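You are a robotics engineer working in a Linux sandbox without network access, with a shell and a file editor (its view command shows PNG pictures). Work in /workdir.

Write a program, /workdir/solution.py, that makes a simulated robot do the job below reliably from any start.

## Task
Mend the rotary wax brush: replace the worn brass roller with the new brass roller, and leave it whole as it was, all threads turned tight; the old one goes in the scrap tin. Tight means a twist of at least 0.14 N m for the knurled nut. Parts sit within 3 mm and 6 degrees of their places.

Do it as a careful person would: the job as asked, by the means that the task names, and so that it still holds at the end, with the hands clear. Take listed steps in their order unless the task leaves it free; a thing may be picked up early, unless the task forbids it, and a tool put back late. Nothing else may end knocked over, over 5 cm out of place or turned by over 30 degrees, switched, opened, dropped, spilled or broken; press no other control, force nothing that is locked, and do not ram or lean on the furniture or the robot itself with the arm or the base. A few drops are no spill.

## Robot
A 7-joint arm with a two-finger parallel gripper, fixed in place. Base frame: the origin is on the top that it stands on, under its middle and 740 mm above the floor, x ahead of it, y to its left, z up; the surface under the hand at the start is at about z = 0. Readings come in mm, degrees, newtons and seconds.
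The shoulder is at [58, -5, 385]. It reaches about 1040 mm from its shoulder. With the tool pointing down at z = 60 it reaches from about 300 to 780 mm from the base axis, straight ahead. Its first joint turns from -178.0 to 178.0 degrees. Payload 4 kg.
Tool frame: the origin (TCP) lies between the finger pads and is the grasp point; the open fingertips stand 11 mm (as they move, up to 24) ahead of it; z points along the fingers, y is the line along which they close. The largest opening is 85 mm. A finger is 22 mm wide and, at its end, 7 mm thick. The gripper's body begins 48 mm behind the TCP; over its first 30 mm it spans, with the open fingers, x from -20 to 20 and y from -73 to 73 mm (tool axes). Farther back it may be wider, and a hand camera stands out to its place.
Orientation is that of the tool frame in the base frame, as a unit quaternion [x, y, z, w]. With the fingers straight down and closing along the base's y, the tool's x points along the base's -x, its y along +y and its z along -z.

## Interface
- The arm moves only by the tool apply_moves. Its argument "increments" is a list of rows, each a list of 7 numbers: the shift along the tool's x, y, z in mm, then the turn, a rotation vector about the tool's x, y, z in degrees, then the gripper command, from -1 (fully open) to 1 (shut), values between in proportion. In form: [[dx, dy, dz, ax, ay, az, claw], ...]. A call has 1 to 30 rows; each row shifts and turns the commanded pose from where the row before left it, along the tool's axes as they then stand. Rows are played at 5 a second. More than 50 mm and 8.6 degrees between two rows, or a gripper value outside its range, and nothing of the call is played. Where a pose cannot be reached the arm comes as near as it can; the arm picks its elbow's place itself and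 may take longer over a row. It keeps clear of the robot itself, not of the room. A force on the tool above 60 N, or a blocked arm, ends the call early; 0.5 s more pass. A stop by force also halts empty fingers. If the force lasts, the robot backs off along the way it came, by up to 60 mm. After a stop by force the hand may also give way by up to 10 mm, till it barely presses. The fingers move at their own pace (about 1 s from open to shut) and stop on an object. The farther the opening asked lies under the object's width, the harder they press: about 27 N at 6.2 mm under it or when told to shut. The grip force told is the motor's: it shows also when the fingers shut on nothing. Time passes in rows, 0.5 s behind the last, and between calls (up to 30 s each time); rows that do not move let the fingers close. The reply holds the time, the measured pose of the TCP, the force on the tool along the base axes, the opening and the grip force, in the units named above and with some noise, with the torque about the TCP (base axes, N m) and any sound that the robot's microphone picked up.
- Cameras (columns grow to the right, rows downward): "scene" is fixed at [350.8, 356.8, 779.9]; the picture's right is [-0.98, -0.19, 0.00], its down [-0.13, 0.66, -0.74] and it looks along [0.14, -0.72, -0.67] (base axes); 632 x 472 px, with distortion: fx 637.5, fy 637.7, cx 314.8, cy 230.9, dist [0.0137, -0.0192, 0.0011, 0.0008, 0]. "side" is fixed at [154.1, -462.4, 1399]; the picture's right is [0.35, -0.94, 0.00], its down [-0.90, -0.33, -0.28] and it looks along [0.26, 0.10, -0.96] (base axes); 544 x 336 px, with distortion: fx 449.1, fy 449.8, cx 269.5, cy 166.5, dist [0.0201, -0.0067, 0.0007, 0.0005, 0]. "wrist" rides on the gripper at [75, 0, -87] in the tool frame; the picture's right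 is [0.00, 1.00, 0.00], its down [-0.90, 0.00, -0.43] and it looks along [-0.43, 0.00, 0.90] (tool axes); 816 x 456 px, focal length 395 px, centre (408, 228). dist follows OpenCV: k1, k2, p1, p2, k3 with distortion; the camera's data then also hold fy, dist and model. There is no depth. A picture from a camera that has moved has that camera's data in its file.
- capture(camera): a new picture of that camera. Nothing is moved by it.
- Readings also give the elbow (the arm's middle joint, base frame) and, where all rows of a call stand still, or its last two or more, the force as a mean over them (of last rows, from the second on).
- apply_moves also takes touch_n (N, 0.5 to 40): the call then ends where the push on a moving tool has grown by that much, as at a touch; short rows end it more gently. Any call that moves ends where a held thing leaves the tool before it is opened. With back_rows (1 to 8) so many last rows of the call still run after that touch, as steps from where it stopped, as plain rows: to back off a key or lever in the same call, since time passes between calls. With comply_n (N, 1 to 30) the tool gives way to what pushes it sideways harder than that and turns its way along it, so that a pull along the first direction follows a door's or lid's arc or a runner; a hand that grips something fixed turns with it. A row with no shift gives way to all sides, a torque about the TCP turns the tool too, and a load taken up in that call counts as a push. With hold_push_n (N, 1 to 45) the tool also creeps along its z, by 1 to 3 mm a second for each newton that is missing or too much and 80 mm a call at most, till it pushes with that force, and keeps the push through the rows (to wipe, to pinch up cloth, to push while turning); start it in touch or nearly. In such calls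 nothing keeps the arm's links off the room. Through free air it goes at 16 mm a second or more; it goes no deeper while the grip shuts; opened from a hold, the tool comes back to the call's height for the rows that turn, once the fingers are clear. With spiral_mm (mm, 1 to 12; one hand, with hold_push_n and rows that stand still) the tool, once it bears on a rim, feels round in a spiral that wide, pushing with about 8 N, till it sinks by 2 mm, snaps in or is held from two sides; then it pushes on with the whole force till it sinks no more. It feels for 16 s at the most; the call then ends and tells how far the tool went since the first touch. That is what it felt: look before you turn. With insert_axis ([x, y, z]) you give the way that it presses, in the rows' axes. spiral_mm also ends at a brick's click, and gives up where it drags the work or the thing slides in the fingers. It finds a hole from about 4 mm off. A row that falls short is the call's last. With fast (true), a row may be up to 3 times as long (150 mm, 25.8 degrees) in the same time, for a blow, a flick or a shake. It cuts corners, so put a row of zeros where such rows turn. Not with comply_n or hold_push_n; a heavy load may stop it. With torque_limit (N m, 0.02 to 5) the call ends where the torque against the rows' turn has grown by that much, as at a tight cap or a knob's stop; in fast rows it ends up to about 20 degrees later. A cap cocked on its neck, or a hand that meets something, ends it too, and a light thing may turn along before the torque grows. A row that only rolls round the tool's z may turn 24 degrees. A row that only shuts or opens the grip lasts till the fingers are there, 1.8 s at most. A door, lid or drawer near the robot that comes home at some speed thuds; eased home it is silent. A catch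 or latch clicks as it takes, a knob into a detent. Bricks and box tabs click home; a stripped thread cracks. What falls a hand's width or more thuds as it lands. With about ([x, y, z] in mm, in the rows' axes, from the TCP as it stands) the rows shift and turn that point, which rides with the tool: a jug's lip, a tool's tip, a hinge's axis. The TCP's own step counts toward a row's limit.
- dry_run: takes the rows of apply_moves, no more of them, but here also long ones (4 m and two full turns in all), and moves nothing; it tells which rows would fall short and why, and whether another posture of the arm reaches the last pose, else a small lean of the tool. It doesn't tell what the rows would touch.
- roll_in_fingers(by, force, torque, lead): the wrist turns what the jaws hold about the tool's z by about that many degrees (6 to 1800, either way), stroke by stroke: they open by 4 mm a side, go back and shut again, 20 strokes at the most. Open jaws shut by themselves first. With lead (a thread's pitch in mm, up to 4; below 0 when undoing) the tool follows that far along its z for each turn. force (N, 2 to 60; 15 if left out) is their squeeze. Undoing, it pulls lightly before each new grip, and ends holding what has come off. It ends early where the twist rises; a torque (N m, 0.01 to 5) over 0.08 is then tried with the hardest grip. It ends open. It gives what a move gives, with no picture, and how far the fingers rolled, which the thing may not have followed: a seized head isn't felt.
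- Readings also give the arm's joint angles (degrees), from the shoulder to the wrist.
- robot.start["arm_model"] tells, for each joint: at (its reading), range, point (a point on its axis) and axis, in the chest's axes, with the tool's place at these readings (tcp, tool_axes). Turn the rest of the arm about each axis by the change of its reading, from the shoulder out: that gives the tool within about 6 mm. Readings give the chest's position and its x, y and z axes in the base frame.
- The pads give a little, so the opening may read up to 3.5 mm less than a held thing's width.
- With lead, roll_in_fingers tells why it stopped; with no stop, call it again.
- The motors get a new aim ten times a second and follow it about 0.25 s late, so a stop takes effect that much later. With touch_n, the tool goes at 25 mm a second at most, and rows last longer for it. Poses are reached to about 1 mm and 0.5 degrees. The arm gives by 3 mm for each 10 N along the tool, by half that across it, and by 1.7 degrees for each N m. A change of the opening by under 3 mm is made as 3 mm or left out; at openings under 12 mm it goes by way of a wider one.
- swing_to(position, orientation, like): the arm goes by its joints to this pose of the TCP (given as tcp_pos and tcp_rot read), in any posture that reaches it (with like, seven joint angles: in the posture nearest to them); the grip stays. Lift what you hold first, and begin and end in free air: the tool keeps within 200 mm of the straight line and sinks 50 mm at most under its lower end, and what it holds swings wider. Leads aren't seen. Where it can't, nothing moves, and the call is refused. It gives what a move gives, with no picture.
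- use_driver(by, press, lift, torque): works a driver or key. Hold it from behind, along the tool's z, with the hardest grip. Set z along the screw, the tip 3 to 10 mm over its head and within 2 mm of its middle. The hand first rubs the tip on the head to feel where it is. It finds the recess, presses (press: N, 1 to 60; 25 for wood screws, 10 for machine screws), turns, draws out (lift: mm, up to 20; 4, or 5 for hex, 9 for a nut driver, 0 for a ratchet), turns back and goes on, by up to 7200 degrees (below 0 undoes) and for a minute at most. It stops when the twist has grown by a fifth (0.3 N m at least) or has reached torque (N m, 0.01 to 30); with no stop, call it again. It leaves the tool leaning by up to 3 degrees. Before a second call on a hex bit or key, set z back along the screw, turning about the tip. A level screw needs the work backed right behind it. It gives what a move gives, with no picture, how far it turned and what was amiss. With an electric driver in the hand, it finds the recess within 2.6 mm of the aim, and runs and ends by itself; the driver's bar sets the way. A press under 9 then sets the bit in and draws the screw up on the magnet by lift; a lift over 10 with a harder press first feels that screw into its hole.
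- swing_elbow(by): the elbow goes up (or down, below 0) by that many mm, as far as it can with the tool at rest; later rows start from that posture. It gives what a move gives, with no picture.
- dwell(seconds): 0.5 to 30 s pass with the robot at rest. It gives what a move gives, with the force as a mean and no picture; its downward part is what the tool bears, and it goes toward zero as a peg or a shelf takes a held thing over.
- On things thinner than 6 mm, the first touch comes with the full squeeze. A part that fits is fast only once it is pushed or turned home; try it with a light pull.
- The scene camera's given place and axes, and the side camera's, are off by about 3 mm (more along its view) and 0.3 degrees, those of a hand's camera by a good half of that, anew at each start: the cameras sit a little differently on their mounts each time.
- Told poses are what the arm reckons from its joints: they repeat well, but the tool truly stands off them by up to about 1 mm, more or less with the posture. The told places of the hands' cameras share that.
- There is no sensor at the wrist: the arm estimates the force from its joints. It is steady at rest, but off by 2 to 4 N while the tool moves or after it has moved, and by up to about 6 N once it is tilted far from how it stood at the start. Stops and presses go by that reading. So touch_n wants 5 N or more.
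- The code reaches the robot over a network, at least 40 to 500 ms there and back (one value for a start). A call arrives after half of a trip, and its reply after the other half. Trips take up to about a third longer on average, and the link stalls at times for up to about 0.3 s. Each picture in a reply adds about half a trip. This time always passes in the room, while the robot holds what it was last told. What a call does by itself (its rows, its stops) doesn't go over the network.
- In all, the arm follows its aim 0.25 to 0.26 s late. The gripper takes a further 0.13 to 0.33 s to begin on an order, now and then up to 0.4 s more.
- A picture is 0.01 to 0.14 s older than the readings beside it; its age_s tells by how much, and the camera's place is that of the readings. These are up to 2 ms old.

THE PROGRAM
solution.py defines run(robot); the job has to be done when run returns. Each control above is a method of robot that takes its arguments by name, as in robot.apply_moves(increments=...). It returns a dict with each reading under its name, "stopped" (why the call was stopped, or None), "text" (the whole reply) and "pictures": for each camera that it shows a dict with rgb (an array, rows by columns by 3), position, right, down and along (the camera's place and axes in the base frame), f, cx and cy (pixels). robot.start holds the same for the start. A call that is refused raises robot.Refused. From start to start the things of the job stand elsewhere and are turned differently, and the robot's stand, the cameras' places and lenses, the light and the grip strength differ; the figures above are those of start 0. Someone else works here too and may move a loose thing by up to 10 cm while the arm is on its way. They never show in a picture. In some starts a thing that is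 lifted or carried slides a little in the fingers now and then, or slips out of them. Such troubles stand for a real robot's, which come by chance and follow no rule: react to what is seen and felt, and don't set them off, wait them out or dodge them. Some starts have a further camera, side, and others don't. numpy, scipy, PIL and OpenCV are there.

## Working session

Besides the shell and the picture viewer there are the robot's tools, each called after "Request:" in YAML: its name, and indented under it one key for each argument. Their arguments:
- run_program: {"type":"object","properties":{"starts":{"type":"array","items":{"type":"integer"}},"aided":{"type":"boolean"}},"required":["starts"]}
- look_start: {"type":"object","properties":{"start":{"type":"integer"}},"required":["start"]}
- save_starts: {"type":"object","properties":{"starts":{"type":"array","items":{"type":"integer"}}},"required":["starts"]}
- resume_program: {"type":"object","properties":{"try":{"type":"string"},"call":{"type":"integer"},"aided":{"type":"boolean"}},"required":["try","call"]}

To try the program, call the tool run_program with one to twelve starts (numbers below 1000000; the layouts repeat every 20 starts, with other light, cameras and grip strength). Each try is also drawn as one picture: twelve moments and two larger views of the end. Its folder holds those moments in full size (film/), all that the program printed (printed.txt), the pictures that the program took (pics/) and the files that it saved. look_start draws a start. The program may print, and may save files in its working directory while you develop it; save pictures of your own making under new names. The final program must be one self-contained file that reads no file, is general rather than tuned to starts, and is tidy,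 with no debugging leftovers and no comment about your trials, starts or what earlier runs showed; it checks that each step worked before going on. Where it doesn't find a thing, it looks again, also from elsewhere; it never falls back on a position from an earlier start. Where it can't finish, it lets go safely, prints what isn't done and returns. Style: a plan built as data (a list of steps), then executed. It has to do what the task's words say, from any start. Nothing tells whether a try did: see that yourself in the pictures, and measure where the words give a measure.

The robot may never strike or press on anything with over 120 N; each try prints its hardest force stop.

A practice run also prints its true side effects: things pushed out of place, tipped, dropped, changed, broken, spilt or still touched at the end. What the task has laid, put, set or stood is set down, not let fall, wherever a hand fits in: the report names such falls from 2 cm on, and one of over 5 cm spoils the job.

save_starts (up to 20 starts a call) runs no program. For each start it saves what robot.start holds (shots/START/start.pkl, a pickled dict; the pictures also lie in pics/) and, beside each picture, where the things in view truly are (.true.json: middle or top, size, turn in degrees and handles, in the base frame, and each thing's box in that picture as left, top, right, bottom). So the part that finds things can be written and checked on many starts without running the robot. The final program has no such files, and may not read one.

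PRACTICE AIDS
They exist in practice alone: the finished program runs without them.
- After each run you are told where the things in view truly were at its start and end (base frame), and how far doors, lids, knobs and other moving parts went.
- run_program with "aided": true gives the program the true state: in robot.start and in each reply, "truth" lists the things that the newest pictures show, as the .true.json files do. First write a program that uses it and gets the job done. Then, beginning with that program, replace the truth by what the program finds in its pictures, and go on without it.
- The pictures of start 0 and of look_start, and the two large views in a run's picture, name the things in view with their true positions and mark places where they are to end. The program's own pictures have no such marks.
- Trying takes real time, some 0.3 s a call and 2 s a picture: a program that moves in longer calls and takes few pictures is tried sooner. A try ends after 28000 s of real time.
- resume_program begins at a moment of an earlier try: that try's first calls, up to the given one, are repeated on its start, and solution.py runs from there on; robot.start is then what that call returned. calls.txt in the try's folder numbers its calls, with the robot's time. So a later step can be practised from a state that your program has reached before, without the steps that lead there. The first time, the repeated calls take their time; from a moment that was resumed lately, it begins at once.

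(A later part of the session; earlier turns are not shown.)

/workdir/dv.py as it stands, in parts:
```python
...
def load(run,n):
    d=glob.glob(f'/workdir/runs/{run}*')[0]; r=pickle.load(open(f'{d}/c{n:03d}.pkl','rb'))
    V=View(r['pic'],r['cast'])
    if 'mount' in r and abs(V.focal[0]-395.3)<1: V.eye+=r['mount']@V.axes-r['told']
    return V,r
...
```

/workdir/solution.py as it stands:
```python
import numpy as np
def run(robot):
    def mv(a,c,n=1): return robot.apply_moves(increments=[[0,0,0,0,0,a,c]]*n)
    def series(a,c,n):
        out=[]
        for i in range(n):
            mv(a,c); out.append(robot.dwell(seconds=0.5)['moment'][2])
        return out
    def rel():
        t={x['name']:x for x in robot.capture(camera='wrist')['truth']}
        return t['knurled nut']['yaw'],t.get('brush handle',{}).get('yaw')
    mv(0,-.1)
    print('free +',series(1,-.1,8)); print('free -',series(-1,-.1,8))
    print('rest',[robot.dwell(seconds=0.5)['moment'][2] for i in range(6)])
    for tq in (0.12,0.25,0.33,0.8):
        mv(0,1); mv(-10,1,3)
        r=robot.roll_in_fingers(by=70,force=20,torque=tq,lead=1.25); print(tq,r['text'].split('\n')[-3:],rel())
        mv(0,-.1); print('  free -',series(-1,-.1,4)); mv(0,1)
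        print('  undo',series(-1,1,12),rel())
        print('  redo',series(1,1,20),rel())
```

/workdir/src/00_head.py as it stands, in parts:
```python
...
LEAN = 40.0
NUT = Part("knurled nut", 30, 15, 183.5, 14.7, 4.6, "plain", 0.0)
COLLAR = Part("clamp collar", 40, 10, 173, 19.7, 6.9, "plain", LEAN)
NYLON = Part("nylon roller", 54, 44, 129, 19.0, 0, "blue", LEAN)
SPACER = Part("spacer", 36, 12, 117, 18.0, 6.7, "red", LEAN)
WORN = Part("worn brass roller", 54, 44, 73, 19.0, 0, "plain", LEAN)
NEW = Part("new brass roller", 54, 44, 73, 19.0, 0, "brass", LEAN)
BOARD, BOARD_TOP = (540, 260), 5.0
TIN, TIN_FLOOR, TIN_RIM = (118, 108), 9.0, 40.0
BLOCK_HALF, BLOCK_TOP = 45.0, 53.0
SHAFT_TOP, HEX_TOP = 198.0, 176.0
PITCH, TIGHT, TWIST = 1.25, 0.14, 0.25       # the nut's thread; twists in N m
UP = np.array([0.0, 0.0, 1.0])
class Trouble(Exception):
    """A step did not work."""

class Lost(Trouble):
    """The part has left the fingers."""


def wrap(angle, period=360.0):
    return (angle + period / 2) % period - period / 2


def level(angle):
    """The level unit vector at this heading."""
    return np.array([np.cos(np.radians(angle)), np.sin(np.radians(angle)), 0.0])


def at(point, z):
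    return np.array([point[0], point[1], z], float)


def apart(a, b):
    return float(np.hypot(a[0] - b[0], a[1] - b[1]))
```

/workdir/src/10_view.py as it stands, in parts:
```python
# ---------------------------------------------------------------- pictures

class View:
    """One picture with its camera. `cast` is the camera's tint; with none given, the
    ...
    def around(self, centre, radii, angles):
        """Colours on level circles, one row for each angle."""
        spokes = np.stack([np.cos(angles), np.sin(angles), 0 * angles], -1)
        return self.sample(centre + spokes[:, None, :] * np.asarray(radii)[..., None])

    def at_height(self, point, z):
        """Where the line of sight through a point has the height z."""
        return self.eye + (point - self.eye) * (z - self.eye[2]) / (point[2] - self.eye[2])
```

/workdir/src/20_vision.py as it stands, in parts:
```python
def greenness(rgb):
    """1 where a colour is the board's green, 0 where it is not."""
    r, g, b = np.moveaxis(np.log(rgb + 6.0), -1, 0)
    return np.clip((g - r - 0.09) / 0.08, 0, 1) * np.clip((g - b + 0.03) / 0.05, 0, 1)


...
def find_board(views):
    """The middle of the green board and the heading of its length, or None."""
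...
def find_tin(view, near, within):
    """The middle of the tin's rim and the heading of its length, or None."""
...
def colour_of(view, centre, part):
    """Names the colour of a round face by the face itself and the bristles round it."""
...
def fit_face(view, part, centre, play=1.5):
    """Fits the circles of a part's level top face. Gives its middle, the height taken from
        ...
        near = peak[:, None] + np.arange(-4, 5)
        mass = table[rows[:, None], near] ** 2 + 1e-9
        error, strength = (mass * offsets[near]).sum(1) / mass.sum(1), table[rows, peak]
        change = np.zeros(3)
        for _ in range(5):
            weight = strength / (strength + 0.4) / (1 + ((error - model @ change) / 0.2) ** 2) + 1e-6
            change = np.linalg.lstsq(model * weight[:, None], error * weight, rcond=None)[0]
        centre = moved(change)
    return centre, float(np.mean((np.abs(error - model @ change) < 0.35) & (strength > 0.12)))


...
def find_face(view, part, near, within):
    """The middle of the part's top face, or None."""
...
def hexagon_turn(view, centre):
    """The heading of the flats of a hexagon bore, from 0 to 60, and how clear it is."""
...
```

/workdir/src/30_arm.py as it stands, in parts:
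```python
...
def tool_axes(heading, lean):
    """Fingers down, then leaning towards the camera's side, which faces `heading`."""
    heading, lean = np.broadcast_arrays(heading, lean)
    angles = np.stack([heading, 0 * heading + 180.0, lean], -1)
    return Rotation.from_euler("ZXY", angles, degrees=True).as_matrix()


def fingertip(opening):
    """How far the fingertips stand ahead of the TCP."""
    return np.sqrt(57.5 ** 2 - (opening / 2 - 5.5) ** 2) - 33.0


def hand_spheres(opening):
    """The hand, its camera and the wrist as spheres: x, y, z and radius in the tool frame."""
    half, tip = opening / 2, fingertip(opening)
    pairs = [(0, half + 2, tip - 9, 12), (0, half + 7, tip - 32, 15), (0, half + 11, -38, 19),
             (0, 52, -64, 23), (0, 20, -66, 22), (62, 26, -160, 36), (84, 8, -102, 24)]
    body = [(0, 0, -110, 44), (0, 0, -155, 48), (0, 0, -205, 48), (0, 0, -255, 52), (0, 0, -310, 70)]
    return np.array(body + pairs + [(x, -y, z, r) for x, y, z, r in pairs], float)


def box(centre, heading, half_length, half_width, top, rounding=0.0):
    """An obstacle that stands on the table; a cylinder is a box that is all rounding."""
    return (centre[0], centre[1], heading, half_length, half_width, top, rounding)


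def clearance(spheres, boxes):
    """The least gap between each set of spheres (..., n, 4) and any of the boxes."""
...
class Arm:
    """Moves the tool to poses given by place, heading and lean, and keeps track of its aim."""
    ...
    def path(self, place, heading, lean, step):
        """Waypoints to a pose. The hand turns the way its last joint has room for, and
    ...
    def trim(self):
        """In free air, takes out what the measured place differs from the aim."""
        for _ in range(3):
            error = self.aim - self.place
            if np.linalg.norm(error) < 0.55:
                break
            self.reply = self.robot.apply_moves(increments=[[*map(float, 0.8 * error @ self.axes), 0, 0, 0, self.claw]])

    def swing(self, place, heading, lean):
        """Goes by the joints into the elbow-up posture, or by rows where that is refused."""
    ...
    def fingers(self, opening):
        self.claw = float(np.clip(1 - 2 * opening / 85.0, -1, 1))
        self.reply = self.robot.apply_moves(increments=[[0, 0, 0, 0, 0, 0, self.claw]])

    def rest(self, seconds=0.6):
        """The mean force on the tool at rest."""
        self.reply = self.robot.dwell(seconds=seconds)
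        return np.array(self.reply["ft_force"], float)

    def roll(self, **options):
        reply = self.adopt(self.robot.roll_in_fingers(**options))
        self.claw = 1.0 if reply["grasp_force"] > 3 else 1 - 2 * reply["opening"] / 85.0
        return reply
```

View /workdir/m.png

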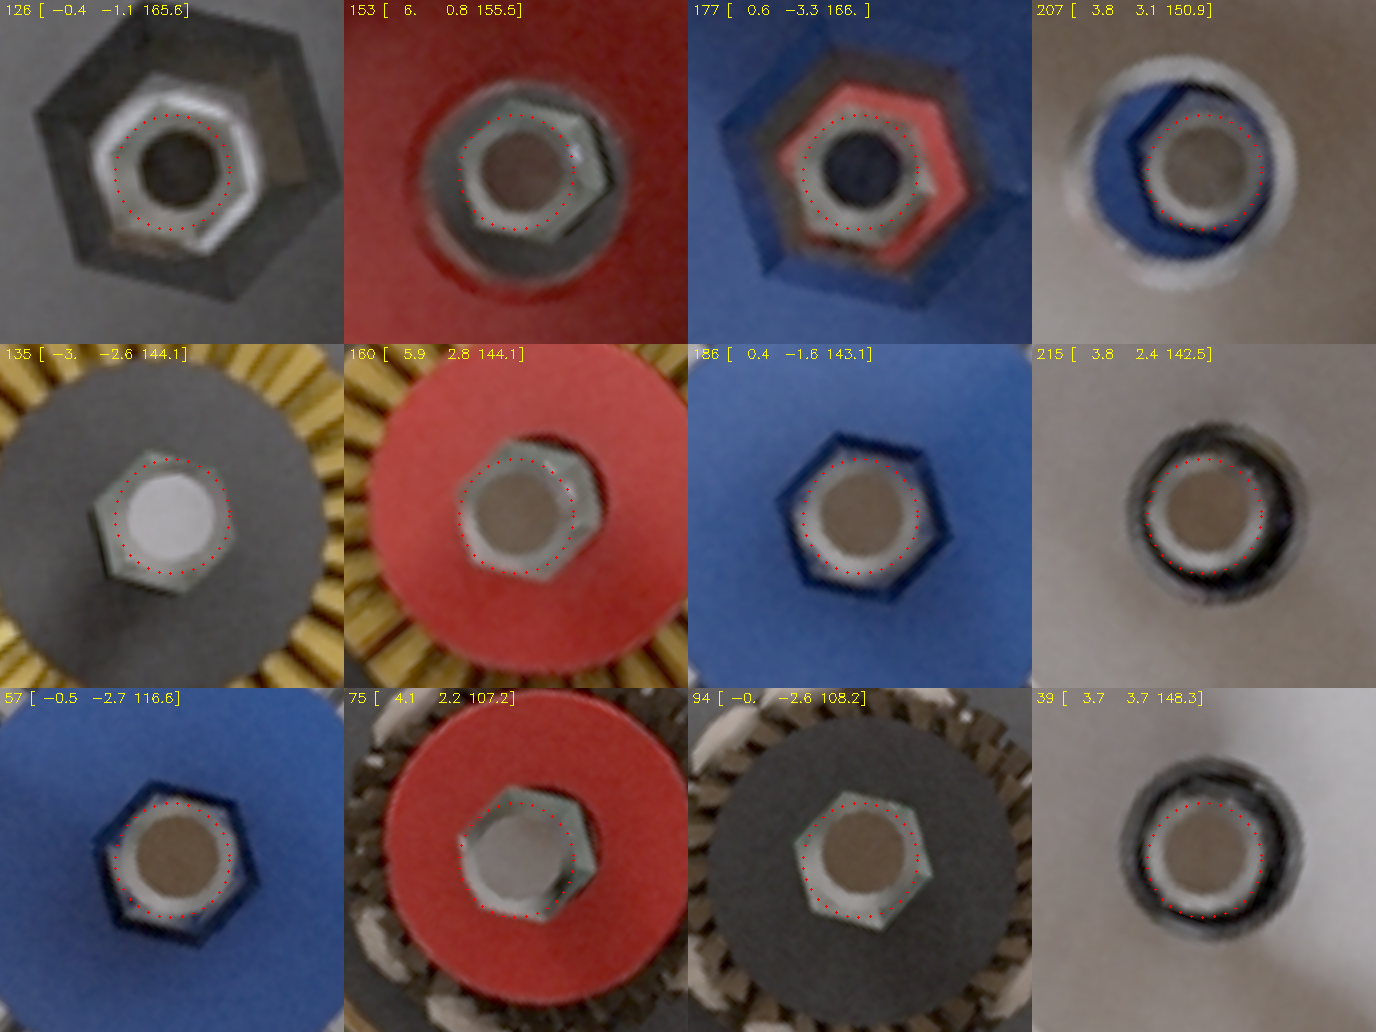

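```bash
cd /workdir && cp src/40_job.py old_40_job.py && python3 - <<'E'
p='src/00_head.py'; s=open(p).read()
s=s.replace("PITCH, TIGHT, TWIST = 1.25, 0.14, 0.25       # the nut's thread; twists in N m","PITCH, THREAD = 1.25, 7.5            # the nut's thread, and how much of it engages\nTWISTS = (0.3, 0.24, 0.19)           # N m, asked for in turn; tight is 0.14")
s=s.replace('''

class Lost(Trouble):
    """The part has left the fingers."""
''','')
open(p,'w').write(s)
p='src/30_arm.py'; s=open(p).read()
s=s.replace('''def hand_spheres(opening):
    """The hand, its camera and the wrist as spheres: x, y, z and radius in the tool frame."""''','''def hand_spheres(places, axes, opening):
    """The hand, its camera and the wrist at these poses, as spheres: x, y, z and radius."""''')
s=s.replace('''    return np.array(body + pairs + [(x, -y, z, r) for x, y, z, r in pairs], float)
''','''    spheres = np.array(body + pairs + [(x, -y, z, r) for x, y, z, r in pairs], float)
    centres = places[:, None] + spheres[:, :3] @ axes.transpose(0, 2, 1)
    return np.dstack([centres, np.tile(spheres[:, 3], (len(places), 1))])
''')
s=s.replace('''            if np.linalg.norm(error) < 0.55:
                break
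            self.reply = self.robot.apply_moves(increments=[[*map(float, 0.8 * error @ self.axes), 0, 0, 0, self.claw]])''','''            if np.hypot(error[0], error[1]) < 0.6:
                break
            row = [*map(float, 0.5 * error @ self.axes), 0, 0, 0, self.claw]
            self.reply = self.robot.apply_moves(increments=[row])''')
a=s.index('    def rest('); b=s.index('    def roll(')
s=s[:a]+s[b:]
open(p,'w').write(s)
E
cat > src/40_job.py <<'E'


# ---------------------------------------------------------------- the scene

WRIST_CAMERA = np.array([0.0, -30.2, -110.8])      # from the TCP, in the camera's own axes
HEADINGS = np.arange(-180.0, 180.0, 10.0)
HIGH = SHAFT_TOP + 64.0      # TCP height at which a held roller passes over the brush
LOOK = 100.0                 # TCP height at which the open hand passes over loose parts
ROOM = 16.0                  # by how much the open fingers are wider than a part


def grip_offset(part, heading, lean):
    """From the middle of a part's underside to the TCP that grips it. Rollers are taken near
    their top, flat parts with the lowest corner of the fingers just clear of what they lie on."""
    if part.bore == 0:
        return (part.height - 4.0) * UP
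    tip, s, c = fingertip(part.width), np.sin(np.radians(lean)), np.cos(np.radians(lean))
    return at(-level(heading) * (tip * s - 11 * c) * (lean > 1), 2.2 + tip * c + 11 * s)


class Scene:
    """Where things are, and from where the hand can get at them."""

    def __init__(self, arm, axis, along, tin):
        self.arm, self.axis, self.along, self.tin = arm, axis, along, tin
        self.feet = {}       # the middle of each part's underside; held and lost parts are left out

    def on_shaft(self, part):
        return part in self.feet and apart(self.feet[part], self.axis) < 10

    def loose(self):
        return [part for part in self.feet if not self.on_shaft(part)]

    def board_point(self, u, v, z):
        return at(self.axis + u * level(self.along) + v * level(self.along + 90), z)

    def in_tin(self, point):
        return within_box(point, *self.tin, TIN)

    def ground(self, point):
        """The point below this one on which a part would stand."""
        on_board = within_box(point, self.axis, self.along, BOARD)
        return at(point, TIN_FLOOR if self.in_tin(point) else BOARD_TOP if on_board else 0.0)

    def obstacles(self, without=None, brush=True):
        """The robot's stand, the slope of the leaflet behind the board, and all that is on the board."""
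        boxes = [box((20, 43), 0, 112, 178, 105), box((-50, 165), 0, 0, 0, 900, 45)]
        boxes += [box(self.board_point(0, front + 100, 0), self.along, 340, 100, top)
                  for front, top in ((155, 70), (190, 140), (225, 210), (260, 270))]
        if brush:
            boxes += [box(self.axis, self.along, BLOCK_HALF, BLOCK_HALF, BLOCK_TOP),
                      box(self.axis, 0, 0, 0, 75, 40), box(self.axis, 0, 0, 0, SHAFT_TOP, 27)]
        middle, heading = self.tin
        for turn in (0, 90, 180, 270):
            out, length = TIN if turn % 180 == 0 else TIN[::-1]
            boxes.append(box(middle + out / 2 * level(heading + turn), heading + turn, 1, length / 2, TIN_RIM))
        return boxes + [box(self.feet[part], 0, 0, 0, self.feet[part][2] + part.height, part.width / 2)
                        for part in self.loose() if part != without]

    def rate(self, part, foot, lean, headings, boxes):
        """Rates the headings with which the hand could hold a part that stands at `foot`.
        Below 0, the hand would touch something or the arm would not reach."""
        axes = tool_axes(headings, lean)
        places = foot + np.array([grip_offset(part, h, lean) for h in headings])
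        gap = clearance(hand_spheres(places, axes, part.width + ROOM), boxes)
        ease = np.minimum(self.arm.ease(places, axes), self.arm.ease(places * [1, 1, 0] + HIGH * UP, axes))
        return (np.minimum(gap, 22) + np.minimum(ease, 22) + 12 * np.minimum(gap - 3, 0)
                + 6 * np.minimum(ease - 5, 0) - 0.02 * np.abs(wrap(headings - self.arm.heading)))

    def best_heading(self, part, foot, lean, headings=HEADINGS):
        """The best heading for a part at `foot`, and its rating."""
        rating = self.rate(part, foot, lean, headings, self.obstacles(part, apart(foot, self.axis) > 10))
        return float(headings[rating.argmax()]), float(rating.max())

    def best_grip(self, part):
        """Heading and lean for a loose part: with its own lean, unless there is no room for that."""
        choices = [(*self.best_heading(part, self.feet[part], lean), lean) for lean in (part.lean, 20.0, 0.0)]
        heading, _, lean = max(choices, key=lambda c: c[1] if c[2] == part.lean else min(c[1], 8 + 0.05 * c[1]))
        return heading, lean

    def free_spot(self, part, lean, view):
        """A place on the board with room to set a part down and take it again, and a heading for it."""
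        boxes, choices = self.obstacles(part), []
        for u in np.arange(-240, 241, 24.0):
            for v in np.arange(-90, 91, 22.5):
                foot = self.board_point(u, v, BOARD_TOP)
                gap = clearance(np.array([[*foot, part.width / 2]]), boxes)
                if gap < 22 or self.in_tin(foot):
                    continue
                ratings = [self.rate(part, foot, l, HEADINGS, boxes) for l in dict.fromkeys((lean, part.lean))]
                rgb, seen = view.around(foot, np.arange(0, 36, 5.0), np.arange(0, 6.2, 0.4))
                score = (min(r.max() for r in ratings) + 0.3 * min(gap, 55) - 0.03 * np.hypot(u, v)
                         - 0.1 * max(abs(v) - 70, 0) + 12 * np.mean(greenness(rgb) * seen) ** 4)
                choices.append((score, foot, float(HEADINGS[ratings[0].argmax()])))
        if not choices:
            raise Trouble(f"there is no room on the board for the {part.name}")
        return max(choices, key=lambda choice: choice[0])[1:]

    def sight(self, view, part, near, within):
        """Looks for a loose part that stands upright, and notes its place."""
        face = find_face(view, part, at(near, self.ground(near)[2] + part.height), within)
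        if face is None or apart(face, self.axis) < 45:
            return False
        foot = self.ground(view.at_height(face, BOARD_TOP + part.height))
        self.feet[part] = at(view.at_height(face, foot[2] + part.height), foot[2])
        return True

    def refresh(self, view):
        for part in self.loose():
            self.sight(view, part, self.feet[part], 120)


# ---------------------------------------------------------------- the job

class Job:
    """The steps of the job. Each takes things as it finds them, so it can be tried again."""

    def __init__(self, robot):
        self.robot, self.arm = robot, Arm(robot)
        first = View(robot.start["pictures"]["wrist"])
        self.told_error = first.eye - self.arm.place - WRIST_CAMERA @ first.axes
        self.mount, self.cast = np.zeros(3), None    # the wrist camera's error in its own axes, and its tint
        self.board = self.scene = None
        self.flats = None        # heading of the flats of the shaft
        self.held = None
        self.offset = None       # from the held part's underside to the TCP, in tool axes
        self.size_error = 0.0    # how much too high the held part looks by its size
        self.firm = True         # whether the held part is trusted to sit level
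        self.lost_at = None
        self.tight = False

    # ---- looking

    def look(self):
        view = View(self.robot.capture(camera="wrist")["pictures"]["wrist"], self.cast)
        view.eye += self.mount @ view.axes - self.told_error
        return view

    def overviews(self, near):
        """Pictures from high above: of this place, then of the whole board from several sides."""
        middle, along = self.board
        stations = [(near, along + 90), (near, along), (middle, along + 45)]
        stations += [(middle + u * level(along), along + turn) for turn in (90, 0) for u in (-170, 170)]
        for centre, heading in stations:
            radius = np.hypot(centre[0], centre[1])
            place = at(centre * np.clip(radius, 400, 620) / radius, 400)
            heading = max((heading, heading + 180), key=lambda h: self.arm.ease(place, tool_axes(h, 15.0)))
            if self.arm.aim[2] < HIGH + 60:
                self.go(at(self.arm.aim, HIGH + 60))
            if not self.arm.swing(place, heading, 15.0) and self.arm.place[2] < HIGH:
                raise Trouble("the arm stopped on its way up")
            yield self.look()

    def seen_on_shaft(self, view, part, z):
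        """The top face of a part, if it is on the shaft with its underside at about this height."""
        top = at(self.scene.axis, z + part.height)
        face, share = fit_face(view, part, top)
        if share > 0.4 and abs(face[2] - top[2]) < 7 and colour_of(view, face, part) == part.colour:
            face = view.at_height(face, top[2])
            return face if apart(face, top) < 3 else None
        return None

    def nut_height(self):
        """Of its underside on the stud, from where the slanted line of sight meets the axis."""
        view, axis = self.look(), self.scene.axis
        face = find_face(view, NUT, at(axis, NUT.seat + NUT.height + THREAD / 2), 8)
        if face is None:
            return None
        ray = face - view.eye
        return view.eye[2] + ray[2] * ((axis - view.eye)[:2] @ ray[:2]) / (ray[:2] @ ray[:2]) - NUT.height

    def locate(self, part):
        """Finds a part whose place is not known."""
        scene = self.scene
        if part == self.held or part in scene.feet:
            return
        self.arm.fingers(85)
        if apart(self.lost_at, scene.axis) < 25:
            foot = at(scene.axis, part.seat)
            self.travel(at(foot, HIGH), scene.best_heading(COLLAR, foot, LEAN)[0], LEAN)
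            view = self.look()
            for z in (part.seat, HEX_TOP):
                if self.seen_on_shaft(view, part, z) is not None:
                    scene.feet[part] = at(foot, z)
                    return
        for view in self.overviews(self.lost_at):
            if scene.sight(view, part, self.lost_at, 130) or scene.sight(view, part, scene.axis, 400):
                return scene.refresh(view)
        raise Trouble(f"the {part.name} is nowhere to be seen")

    def see_held(self):
        """Measures where the part sits in the fingers. Gives the picture and its top face."""
        part, view = self.held, self.look()
        expected = self.held_foot() + part.height * UP
        face = find_face(view, part, expected, 16)
        if face is None:
            self.firm = False
            return view, expected
        height = face[2] - self.size_error
        face = view.at_height(face, height if abs(height - expected[2]) > 2 else expected[2])
        self.offset = (self.arm.place - face + part.height * UP) @ self.arm.axes
        return view, face

    # ---- moving

    def holds(self):
        return abs(self.arm.opening - self.held.width) < 4.5 and self.arm.reply["grasp_force"] > 3

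    def check_grip(self):
        if self.held and not self.holds():
            raise Trouble(f"the {self.held.name} is not in the fingers")

    def held_foot(self):
        return self.arm.place - self.arm.axes @ self.offset

    def place_for(self, foot, heading):
        """The TCP's place when the held part stands at `foot`."""
        return foot + tool_axes(heading, self.arm.lean) @ self.offset

    def go(self, place, heading=None, lean=None, step=40.0):
        """A move through free air."""
        arrived = self.arm.go(place, heading, lean, step)
        self.check_grip()
        if not arrived:
            raise Trouble(f"the arm stopped on its way: {self.arm.reply['stopped'] or 'out of reach'}")

    def travel(self, place, heading, lean):
        """Level and then down; first up over the brush, if that is in the way."""
        height = max(place[2], self.arm.aim[2])
        way = hand_spheres(*self.arm.path(at(place, height), heading, lean, 15.0), 85.0)
        if height < HIGH and (self.held or clearance(way, self.scene.obstacles()).min() < 10):
            height = HIGH
        if self.arm.aim[2] < height - 1:
            self.go(at(self.arm.aim, height))
        self.go(at(place, height), heading, lean)
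        if place[2] < height - 1:
            self.go(place)

    def feel(self, place, step=4.0, push=7.0, heading=None):
        """A slow move that ends at a touch. Says whether it got to the place."""
        arrived = self.arm.go(place, heading, None, step, touch_n=push)
        self.check_grip()
        return arrived

    def recover(self):
        """After a trouble: notes a lost part, and takes the hand straight up."""
        if self.held and not self.holds():
            self.lost_at = self.held_foot()
            self.let_go()
        if self.arm.aim[2] < HIGH - 1:
            self.arm.go(at(self.arm.aim, HIGH), step=5.0, touch_n=25.0)
        if self.held and not self.holds():
            self.recover()

    def give_up(self):
        """Sets down what the hand holds, and takes the hand away."""
        for action in (self.park, self.park, self.withdraw):
            try:
                action()
            except (Trouble, self.robot.Refused):
                self.recover()

    # ---- taking and leaving parts

    def shut_on(self, part):
        foot = self.scene.feet.pop(part)
        self.arm.fingers(part.width - 9)
        self.held, self.offset, self.firm = part, (self.arm.place - foot) @ self.arm.axes, True
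        self.check_grip()

    def let_go(self):
        part, self.held = self.held, None
        self.arm.fingers(part.width + ROOM)

    def reach_round(self, part):
        """Goes down until the open fingers stand on both sides of the part. Gives a picture."""
        foot = self.scene.feet[part]
        place = foot + grip_offset(part, self.arm.heading, self.arm.lean)
        self.go(at(place, self.arm.aim[2]))
        if not self.feel(place, 5.0) and self.arm.place[2] > place[2] + 2:
            raise Trouble(f"the fingers met something above the {part.name}")
        view, top = self.look(), foot + part.height * UP
        face, share = fit_face(view, part, top)
        self.size_error = face[2] - top[2] if share > 0.5 else 0.0
        return view

    def take(self, part):
        self.locate(part)
        if part == self.held:
            return
        if not self.scene.on_shaft(part):
            self.pick_up(part)
        elif part == NUT:
            self.unscrew()
        else:
            self.lift_off(part)

    def over_nut(self):
        """Brings the open, upright fingers round the nut on the stud. Gives the nut's height."""
        axis, grip = self.scene.axis, grip_offset(NUT, 0, 0)
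        if apart(self.arm.aim, axis) > 8 or self.arm.lean > 3:
            self.travel(at(axis, HIGH), bearing(axis), 0.0)
        if self.arm.opening < NUT.width + 10 or self.arm.opening > NUT.width + 30:
            self.arm.fingers(NUT.width + ROOM)
        self.go(at(axis, min(self.arm.aim[2], SHAFT_TOP + 34)), lean=0.0)
        height = self.nut_height()
        if height is None:
            self.lost_at = self.scene.feet.pop(NUT)
            raise Trouble("the nut is not seen on the stud")
        self.scene.feet[NUT] = at(axis, np.clip(height, NUT.seat, NUT.seat + THREAD))
        self.go(self.scene.feet[NUT] + grip, lean=0.0, step=8)
        self.arm.trim()
        return height

    def unscrew(self):
        self.tight = False
        for _ in range(6):
            self.over_nut()
            if self.arm.roll(by=-1800, force=30, torque=0.8, lead=-PITCH)["grasp_force"] > 3:
                del self.scene.feet[NUT]
                self.held, self.offset, self.firm = NUT, grip_offset(NUT, 0, 0) @ self.arm.axes, True
                return self.pull_off()
        raise Trouble("the nut does not come off")

    def lift_off(self, part):
        """Takes the topmost part off the shaft."""
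        foot = self.scene.feet[part]
        heading, _ = self.scene.best_heading(part, foot, part.lean)
        place = foot + grip_offset(part, heading, part.lean)
        self.arm.fingers(part.width + ROOM)
        self.travel(at(place, HIGH), heading, part.lean)
        self.go(at(place, max(place[2] + 30, 190)))
        view = self.look()
        face = self.seen_on_shaft(view, part, foot[2])
        if face is not None:
            self.scene.feet[part] = at(face, foot[2])
        if part == NYLON and self.flats is None:
            self.flats = hexagon_turn(view, self.scene.feet[part] + part.height * UP)[0]
        self.reach_round(part)
        self.arm.trim()
        self.shut_on(part)
        self.pull_off()

    def pull_off(self):
        if not self.feel(self.arm.aim + (SHAFT_TOP + 8 - self.held_foot()[2]) * UP, 5.0, 25.0):
            raise Trouble(f"the {self.held.name} sticks on the shaft")

    def pick_up(self, part):
        """Takes a loose part, going by where it is seen from above and from close by."""
        scene = self.scene
        self.arm.fingers(part.width + ROOM)
        for _ in range(5):
            foot = scene.feet[part]
            heading, lean = scene.best_grip(part)
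            self.travel(at(foot + grip_offset(part, heading, lean), LOOK), heading, lean)
            if not scene.sight(self.look(), part, foot, 110):
                self.lost_at = scene.feet.pop(part)
                raise Trouble(f"the {part.name} is not where it was")
            if apart(scene.feet[part], foot) > 10:
                continue
            foot = scene.feet[part]
            scene.sight(self.reach_round(part), part, foot, 60)
            if apart(scene.feet[part], foot) < 3:
                self.shut_on(part)
                return self.go(self.arm.aim + 15 * UP, step=8)
            self.go(at(self.arm.aim, LOOK), step=15)
        raise Trouble(f"the {part.name} does not stay in its place")

    def set_down(self, foot):
        """Lowers the held part from above `foot` until it stands, lets go and looks at it."""
        part, place = self.held, self.place_for(foot, self.arm.heading)
        if self.feel(place + 7 * UP, 5.0):
            self.feel(place - 6 * UP, 1.5, 6.0)
        if self.arm.place[2] > place[2] + 16:
            raise Trouble(f"the {part.name} met something on its way down")
        self.let_go()
        self.lost_at = foot
        self.go(at(self.arm.aim, LOOK), step=20)
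        if not self.scene.sight(self.look(), part, foot, 60):
            raise Trouble(f"the {part.name} is not seen where it was set down")

    def park(self):
        """Sets the held part down on a free place of the board."""
        if self.held:
            self.go(at(self.arm.aim, HIGH + 30))
            view, _ = self.see_held()
            self.scene.refresh(view)
            foot, heading = self.scene.free_spot(self.held, self.arm.lean, view)
            self.travel(self.place_for(foot + 50 * UP, heading), heading, self.arm.lean)
            self.set_down(foot)

    def take_level(self, part):
        """Takes a part so that it sits level in a hand that leans as the shaft needs."""
        for _ in range(3):
            self.take(part)
            view, face = self.see_held()
            if self.firm and abs(self.arm.lean - part.lean) < 3:
                return view, face
            self.park()
        raise Trouble(f"the {part.name} does not sit level in the fingers")

    def slide_down(self, height):
        """Lowers the held part over the shaft to this height, wriggling a little where it catches."""
        heading, axis = self.arm.heading, self.scene.axis
        self.go(self.place_for(at(axis, SHAFT_TOP + 4), heading))
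        self.arm.trim()
        nudges = [(0, 0), (0, 4), (0, -4)] if self.held.bore == 0 else [(0, 0)]
        for shift, turn in nudges + [(1.3 * level(heading + angle), 0) for angle in (0, 180, 90, 270)]:
            goal = self.place_for(at(axis + shift, height), heading + turn)
            if turn or np.any(shift):
                self.feel(at(goal, self.arm.aim[2] + 2.5), 1.5, 15.0, heading + turn)
            if self.arm.aim[2] < goal[2] + 7 or self.feel(goal + 6 * UP, 3.0, 9.0):
                self.feel(goal - 5 * UP, 1.5, 7.0)
            if self.arm.place[2] < goal[2] + 3:
                return
        self.firm = False
        raise Trouble(f"the {self.held.name} does not go down the shaft")

    # ---- the steps

    def find_work(self):
        """Finds the board in the fixed cameras' pictures, or else with the arm elsewhere."""
        self.arm.fingers(85)
        names = list(self.robot.start["pictures"])
        views = [View(self.robot.start["pictures"][name]) for name in names if name != "wrist"]
        for side in (0, -45, 45, None):
            self.board = find_board(views)
            if self.board is not None:
                return
            if side is not None:
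                self.arm.swing(at(480 * level(side), 450), side + 90.0, 15.0)
                views += [View(self.robot.capture(camera=name)["pictures"][name]) for name in names]
        raise Trouble("the work board was not found")

    def survey(self):
        """Finds the brush, the tin and the new roller on the board."""
        middle, along = self.board
        top = NUT.seat + NUT.height
        nut = tin = None
        for view in self.overviews(middle):
            self.cast = view.cast
            if nut is None:
                nut = find_face(view, NUT, at(middle, top), 80)
                axis = None if nut is None else at(view.at_height(nut, top), 0)
            tin = tin or find_tin(view, middle, 330)
            if nut is not None and tin is not None:
                break
        else:
            raise Trouble("the brush or the tin was not found")
        self.scene = Scene(self.arm, axis, along if (axis - tin[0]) @ level(along) > 0 else along + 180, tin)
        self.lost_at = self.scene.board_point(170, 0, BOARD_TOP)
        if not self.scene.sight(view, NEW, self.lost_at, 220):
            self.locate(NEW)

    def calibrate(self):
        """Looks at the nut from three sides, which gives the shaft's axis and the camera's error."""
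        scene, top = self.scene, NUT.seat + NUT.height
        outward = bearing(scene.axis)
        side = np.sign(wrap(self.arm.heading - outward)) or 1.0
        left, right = [], []
        for height, turn in ((70, 90), (11, 90), (11, -90), (11, 0)):
            self.go(at(scene.axis, top + height), outward + side * turn, 0.0)
            view = self.look()
            face = find_face(view, NUT, at(scene.axis, top), 20)
            if face is None:
                raise Trouble("the nut was not seen from all sides")
            scene.axis = at(view.at_height(face, top), 0)
            left.append(np.hstack([np.eye(2), -self.arm.axes[:2, :2]]))
            right.append(scene.axis[:2])
        left, right = np.vstack(left[1:]), np.concatenate(right[1:])
        solution = np.linalg.lstsq(left, right, rcond=None)[0]
        if np.abs(left @ solution - right).max() > 1.2:
            raise Trouble("the views of the nut disagree")
        scene.axis = at(solution, 0)
        self.mount = self.mount + view.axes @ self.arm.axes[:, :2] @ solution[2:]
        scene.feet.update({part: at(scene.axis, part.seat) for part in (WORN, SPACER, NYLON, COLLAR, NUT)})

    def put_aside(self, part):
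        self.locate(part)
        if part not in self.scene.loose():
            self.take(part)
            self.park()

    def find_tin_again(self):
        scene = self.scene
        tin = find_tin(self.look(), scene.tin[0], 130)
        if tin is None:
            tin = next(filter(None, (find_tin(v, scene.tin[0], 250) for v in self.overviews(scene.tin[0]))), None)
        if tin is None:
            raise Trouble("the scrap tin is nowhere to be seen")
        moved, scene.tin = apart(tin[0], scene.tin[0]), tin
        return moved

    def scrap(self, part):
        """Stands a part in the tin."""
        scene = self.scene
        self.locate(part)
        if part in scene.feet and scene.in_tin(scene.feet[part]):
            return
        self.take(part)
        self.go(at(self.arm.aim, HIGH + 30))
        self.see_held()
        self.find_tin_again()
        for _ in range(4):
            foot = at(scene.tin[0], TIN_FLOOR)
            heading, _ = scene.best_heading(part, foot, self.arm.lean)
            self.travel(self.place_for(at(foot, TIN_RIM + 30), heading), heading, self.arm.lean)
            if self.find_tin_again() < 10 and self.arm.aim[2] < HIGH:
                break
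        else:
            raise Trouble("the scrap tin does not stay in its place")
        self.set_down(foot)
        self.find_tin_again()
        if not scene.in_tin(scene.feet[part]):
            raise Trouble(f"the {part.name} is not in the tin")

    def fit(self, part):
        """Slides a part down the shaft onto its seat."""
        scene = self.scene
        foot, headings = at(scene.axis, part.seat), HEADINGS
        self.locate(part)
        if scene.on_shaft(part) and scene.feet[part][2] == part.seat:
            return
        view, face = self.take_level(part)
        if part.bore == 0:
            headings = self.arm.heading + self.flats - hexagon_turn(view, face)[0] + np.arange(0, 360, 60.0)
        heading, _ = scene.best_heading(part, foot, part.lean, headings)
        self.travel(self.place_for(at(foot, SHAFT_TOP + 18), heading), heading, part.lean)
        view, face = self.see_held()
        if not self.firm:
            raise Trouble(f"the {part.name} has turned in the fingers")
        if part.bore == 0:
            self.go(self.arm.aim, heading + wrap(self.flats - hexagon_turn(view, face)[0], 60))
        self.slide_down(part.seat)
        self.let_go()
        self.lost_at = foot
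        self.go(at(self.arm.aim, 225), step=15)
        if self.seen_on_shaft(self.look(), part, part.seat) is None:
            raise Trouble(f"the {part.name} is not seen on its seat")
        scene.feet[part] = foot

    def start_nut(self):
        """Sets the nut on the stud, where the thread begins."""
        scene = self.scene
        self.locate(NUT)
        if scene.on_shaft(NUT):
            return
        self.take_level(NUT)
        heading = bearing(scene.axis)
        self.travel(self.place_for(at(scene.axis, SHAFT_TOP + 14), heading), heading, 0.0)
        self.see_held()
        if not self.firm:
            raise Trouble("the nut has turned in the fingers")
        self.slide_down(NUT.seat + THREAD)
        self.held, scene.feet[NUT] = None, at(scene.axis, NUT.seat + THREAD)
        self.arm.roll(by=720, force=20, torque=TWISTS[-1], lead=PITCH)

    def tighten(self):
        """Runs the nut down and turns it tight. Where the fingers slip first, less twist is asked."""
        self.start_nut()
        twists = list(TWISTS)
        for _ in range(9):
            left = max(self.over_nut() - NUT.seat, 0.0)
            if self.tight and left < 1.5:
                return
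            if self.tight:
                self.unscrew()
                self.firm = False
                raise Trouble("the nut jammed above its seat")
            reply = self.arm.roll(by=float(360 * left / PITCH + 300), force=20, torque=twists[0], lead=PITCH)
            self.tight = "rose to the torque" in (reply["stopped"] or "")
            if left < 0.6 and not self.tight and len(twists) > 1:
                twists.pop(0)
        raise Trouble("the nut does not get tight")

    def withdraw(self):
        self.go(at(self.arm.aim, HIGH + 60), step=15)


PLAN = [
    ("find the work board", Job.find_work),
    ("find the brush, the tin and the new roller", Job.survey),
    ("measure the brush's axis", Job.calibrate),
    ("unscrew the nut and set it aside", Job.put_aside, NUT),
    ("take the collar off", Job.put_aside, COLLAR),
    ("take the nylon roller off", Job.put_aside, NYLON),
    ("take the spacer off", Job.put_aside, SPACER),
    ("put the worn roller in the tin", Job.scrap, WORN),
    ("fit the new roller", Job.fit, NEW),
    ("fit the spacer", Job.fit, SPACER),
    ("fit the nylon roller", Job.fit, NYLON),
    ("fit the collar", Job.fit, COLLAR),
    ("screw the nut on tight", Job.tighten),
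    ("take the hand away", Job.withdraw),
]
TRIES = 6


def run(robot):
    job = Job(robot)
    for index, (what, step, *parts) in enumerate(PLAN):
        for _ in range(TRIES):
            try:
                step(job, *parts)
                break
            except (Trouble, robot.Refused) as trouble:
                print(f"While trying to {what}: {trouble}.")
                job.recover()
        else:
            job.give_up()
            print("Not done: " + "; ".join(entry[0] for entry in PLAN[index:]) + ".")
            return
    print("The brush is mended, its nut is tight and the worn roller is in the tin.")
E
python3 - <<'E'
p='/workdir/src/00_head.py'; s=open(p).read()
s+='''

def bearing(point):
    """The heading from the robot to this point."""
    return float(np.degrees(np.arctan2(point[1], point[0])))


def within_box(point, middle, heading, size):
    offset = at(point, 0) - at(middle, 0)
    return abs(offset @ level(heading)) < size[0] / 2 and abs(offset @ level(heading + 90)) < size[1] / 2
'''
open(p,'w').write(s)
E
cat > src/90_debug.py <<'E'


# ---- development hooks (never part of the final file)
import pickle as _pk, sys as _sys, time as _time
_run = run
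_SHORT = {'new brass roller': 'new', 'brush spacer': 'spacer', 'nylon roller': 'nylon', 'clamp collar': 'collar', 'knurled nut': 'nut', 'worn brass roller': 'worn', 'brush handle': 'handle', 'scrap tin': 'tin'}
class _Proxy:
    def __init__(s, r):
        s._r = r; s.start = r.start; s.Refused = r.Refused; s.n = 0; s.log = open('log.txt', 'w'); s.job = None; s.seen = {}
    def __getattr__(s, name):
        f = getattr(s._r, name)
        def call(**kw):
            who = []; fr = _sys._getframe(1)
            while fr and fr.f_code.co_name not in ('run',): who.append(fr.f_code.co_name); fr = fr.f_back
            who = '/'.join(w for w in reversed(who) if w not in ('wrapped', 'call', 'take', 'put_aside', 'take_level', 'look'))
            try: rep = f(**kw)
            except s.Refused as e:
                print('   REFUSED', name, who, e); s.log.write(f'REFUSED {name} {who} {e}\n'); raise
            s.n += 1
            ex = [l for l in rep['text'].split('\n') if not l.startswith(('t:', 'tcp_', 'ft_force', 'moment', 'opening', 'grasp_force', 'joint angles', 'elbow', 'chest', 'joints allow', 'mean force', 'stops so far'))]
            ex = [l.split('; the commanded pose')[0].replace('the force on the tool changed by as much as was asked', 'TOUCH') for l in ex]
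            k = {a: (len(b) if a == 'increments' else np.round(b, 2).tolist() if a != 'camera' else b) for a, b in kw.items() if a not in ('like', 'orientation')}
            if name == 'capture':
                j = s.job
                _pk.dump({'pic': rep['pictures'][kw['camera']], 'truth': rep.get('truth'), 'who': who, 'tcp': j.arm.place, 'axes': j.arm.axes, 'told': j.told_error, 'mount': j.mount, 'cast': j.cast, 'held': j.held and j.held.name, 'step': s.step, 'axis': j.scene and j.scene.axis}, open(f'c{s.n:03d}.pkl', 'wb'))
                t = {_SHORT[x['name']]: (*map(round, x['centre']), round(x['yaw']), round(x['tilt'])) for x in rep.get('truth') or [] if 'centre' in x and x['name'] in _SHORT}
                new = {a: b for a, b in t.items() if s.seen.get(a) != b}; s.seen.update(t)
                s.log.write(f"{s.n} {who} CAP " + ' '.join(f"{a}({','.join(map(str, b))})" for a, b in new.items()) + '\n')
            else:
                s.log.write(f"{s.n} t{rep.get('t')} {who} {name} {k} p{rep.get('tcp_pos')} F{rep.get('ft_force')} o{rep.get('opening')}/{rep.get('grasp_force')} q{[round(v) for v in rep.get('joint angles',[])]} {ex or ''}\n")
            s.log.flush()
            return rep
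        return call
def _note(*a):
    _P.log.write('   # ' + ' '.join(str(np.round(x, 2).tolist()) if isinstance(x, (np.ndarray, float, np.floating)) else str(x) for x in a) + '\n')
def _spy(name, show, cls=None):
    f = getattr(cls, name) if cls else globals()[name]
    def wrapped(*a, **k):
        r = f(*a, **k); _note(name, *show(a, r)); return r
    if cls: setattr(cls, name, wrapped)
    else: globals()[name] = wrapped
_spy('find_face', lambda a, r: (a[1].name.split()[0], 'near', a[2].round(1), '->', None if r is None else r - a[2]))
_spy('hexagon_turn', lambda a, r: r)
_spy('find_tin', lambda a, r: r or (None,))
_spy('nut_height', lambda a, r: (r,), Job)
_spy('seen_on_shaft', lambda a, r: (a[2].name, None if r is None else r - a[0].scene.axis), Job)
_spy('reach_round', lambda a, r: ('size_error', a[0].size_error), Job)
_spy('best_heading', lambda a, r: r, Scene)
_spy('free_spot', lambda a, r: r, Scene)
class _Pickler(_pk.Pickler):
    def persistent_id(s, o):
        if isinstance(o, Part): return 'P' + o.name
        if isinstance(o, Arm): return 'arm'
        if o is Scene: return 'Scene'
def _dump(job):
    d = {k: v for k, v in vars(job).items() if k not in ('robot', 'arm', 'scene')}
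    _Pickler(open(f'state_{_P.n:03d}.pk', 'wb')).dump((_P.step, d, job.scene and vars(job.scene), (job.arm.aim, job.arm.axes, job.arm.claw, job.robot.start.get('arm_model'))))
def run(robot):
    global _P, PLAN
    _P = _Proxy(robot); _P.step = ''; t0 = _time.time()
    init = Job.__init__; first = 0
    if _RESUME:
        import base64, io
        class U(_pk.Unpickler):
            def persistent_load(s, i): return {'P' + p.name: p for p in (NUT, COLLAR, NYLON, SPACER, WORN, NEW)}.get(i)
        step, d, sc, (aim, axes, claw, model) = U(io.BytesIO(base64.b64decode(_RESUME))).load()
        first = [w for w, *_ in PLAN].index(step)
    def wrapped(self, r):
        _P.job = self
        if not _RESUME: return init(self, r)
        r.start = dict(r.start); r.start['arm_model'] = model; r.start.setdefault('chest position', [0, 0, 384.7])
        r.start.setdefault('tcp_pos', aim); r.start.setdefault('tcp_rot', Rotation.from_matrix(axes).as_quat())
        self.robot, self.arm = r, Arm(r); self.arm.aim, self.arm.axes, self.arm.claw = aim, axes, claw
        vars(self).update(d); self.scene = Scene.__new__(Scene); vars(self.scene).update(sc); self.scene.arm = self.arm
        _P.n = _RESUME_N
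        if 'opening' not in r.start: self.arm.reply = r.dwell(seconds=0.5)
    Job.__init__ = wrapped
    def traced(what, f):
        def wrapped(job, *a):
            _P.step = what; _dump(job)
            _P.log.write(f'== {what} (call {_P.n})\n')
            try: return f(job, *a)
            except Exception as e:
                _note('RAISED', type(e).__name__, e); print('   call', _P.n, end=' '); raise
            finally:
                if job.scene: _note('STATE axis', job.scene.axis[:2], 'mount', job.mount, {p.name[:6]: np.round(job.scene.feet[p]).tolist() for p in job.scene.loose()})
        wrapped.__name__ = f.__name__
        return wrapped
    PLAN = [(w, traced(w, f), *a) for w, f, *a in PLAN[first:]]
    _run(_P)
    print('real', round(_time.time() - t0))
E
cat > build.sh <<'E'
#!/bin/sh
cd /workdir
cat src/00_head.py src/10_view.py src/20_vision.py src/30_arm.py src/4*.py > solution.py
if [ "$1" = "dbg" ]; then
  cat src/90_debug.py >> solution.py
  if [ -n "$2" ]; then python3 - "$2" "$3" >> solution.py <<'P'
import sys,glob,base64,pickle
b=open(glob.glob(f'runs/{sys.argv[1]}*')[0]+f'/state_{int(sys.argv[2]):03d}.pk','rb').read()
print(f"_RESUME={base64.b64encode(b)!r}; _RESUME_N={int(sys.argv[2])}")
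P
  else echo "_RESUME=None" >> solution.py; fi
fi
python3 -m py_compile solution.py
E
cat > lg.py <<'E'
import sys,glob,re
run=sys.argv[1]; a=int(sys.argv[2]) if len(sys.argv)>2 else 0; b=int(sys.argv[3]) if len(sys.argv)>3 else 99999
flt=sys.argv[4] if len(sys.argv)>4 else None
n=0
for l in open(glob.glob(f'/workdir/runs/{run}*')[0]+'/log.txt'):
    l=l.rstrip()
    m=re.match(r'(\d+) ',l)
    if m: n=int(m.group(1))
    if not a<=n<=b: continue
    l=l.replace("apply_moves {'increments': ","r").replace("'touch_n': ","tn").replace('}','').replace(', ',',').replace('/go/go','/go').replace('/feel/go','/feel').replace("'",'').replace('roll_in_fingers ','')
    if flt and not re.search(flt,l): continue
    if not flt and ('trim' in l or 'STATE' in l): continue
    if 'out of' not in l and 'swing' not in l: l=re.sub(r" q\[[^]]*\]","",l)
    print(l[:260])
E
./build.sh dbg; grep -n "stopped" runs/009_start6/log.txt | tail -2; python3 -m pyflakes solution.py 2>/dev/null | head
```

```text
51:257 t568.6 screw_on/feel/go apply_moves {'increments': 12, 'touch_n': 6.0} p[374.8, -290.4, 216.7] F[-1.0, 0.0, 1.5] Mz0.12 o29.6/40.7 q[-57, 31, -20, 105, 14, 46, -8] ['stopped in row 10: TOUCH']
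59:265 t750.9 screw_on/roll roll_in_fingers {'by': 1800, 'force': 20, 'torque': 0.25, 'lead': 1.25} p[374.6, -289.3, 210.0] F[0.1, 0.8, 1.4] Mz-0.1 o44.5/0.1 q[-12, 35, 45, 109, -33, 49, -92] ['fingers rolled: 477.0', 'strokes: 5', 'stopped: the twist at the wrist rose to the torque asked for']
```

```bash
cd /workdir && python3 - <<'E'
p='src/40_job.py'; s=open(p).read()
s=s.replace('''        face = find_face(view, NUT, at(axis, NUT.seat + NUT.height + THREAD / 2), 8)
        if face is None:
            return None
        ray = face - view.eye
        return view.eye[2] + ray[2] * ((axis - view.eye)[:2] @ ray[:2]) / (ray[:2] @ ray[:2]) - NUT.height
''','''        for lift in (THREAD / 2, 0.0, THREAD):
            face = find_face(view, NUT, at(axis, NUT.seat + NUT.height + lift), 8)
            if face is not None:
                ray = face - view.eye
                return view.eye[2] + ray[2] * ((axis - view.eye)[:2] @ ray[:2]) / (ray[:2] @ ray[:2]) - NUT.height
        return None
''')
s=s.replace("for z in (part.seat, HEX_TOP):","for z in (part.seat, max(HEX_TOP, part.seat + THREAD)):")
open(p,'w').write(s)
p='src/20_vision.py'; s=open(p).read()
s=s.replace('''    return centre, float(np.mean((np.abs(error - model @ change) < 0.35) & (strength > 0.12)))
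''','''    found = (np.abs(error - model @ change) < 0.35) & (strength > 0.12)
    return centre, float(min(found.mean(), found[:len(angles)].mean() + 0.1))
''')
open(p,'w').write(s)
p='src/90_debug.py'; s=open(p).read()
s=s.replace("            k = {a:","            if name == 'roll_in_fingers' and rep['stopped']: ex.append(rep['stopped'][:60])\n            k = {a:")
open(p,'w').write(s)
E
./build.sh dbg
```

```text
(no output)
```

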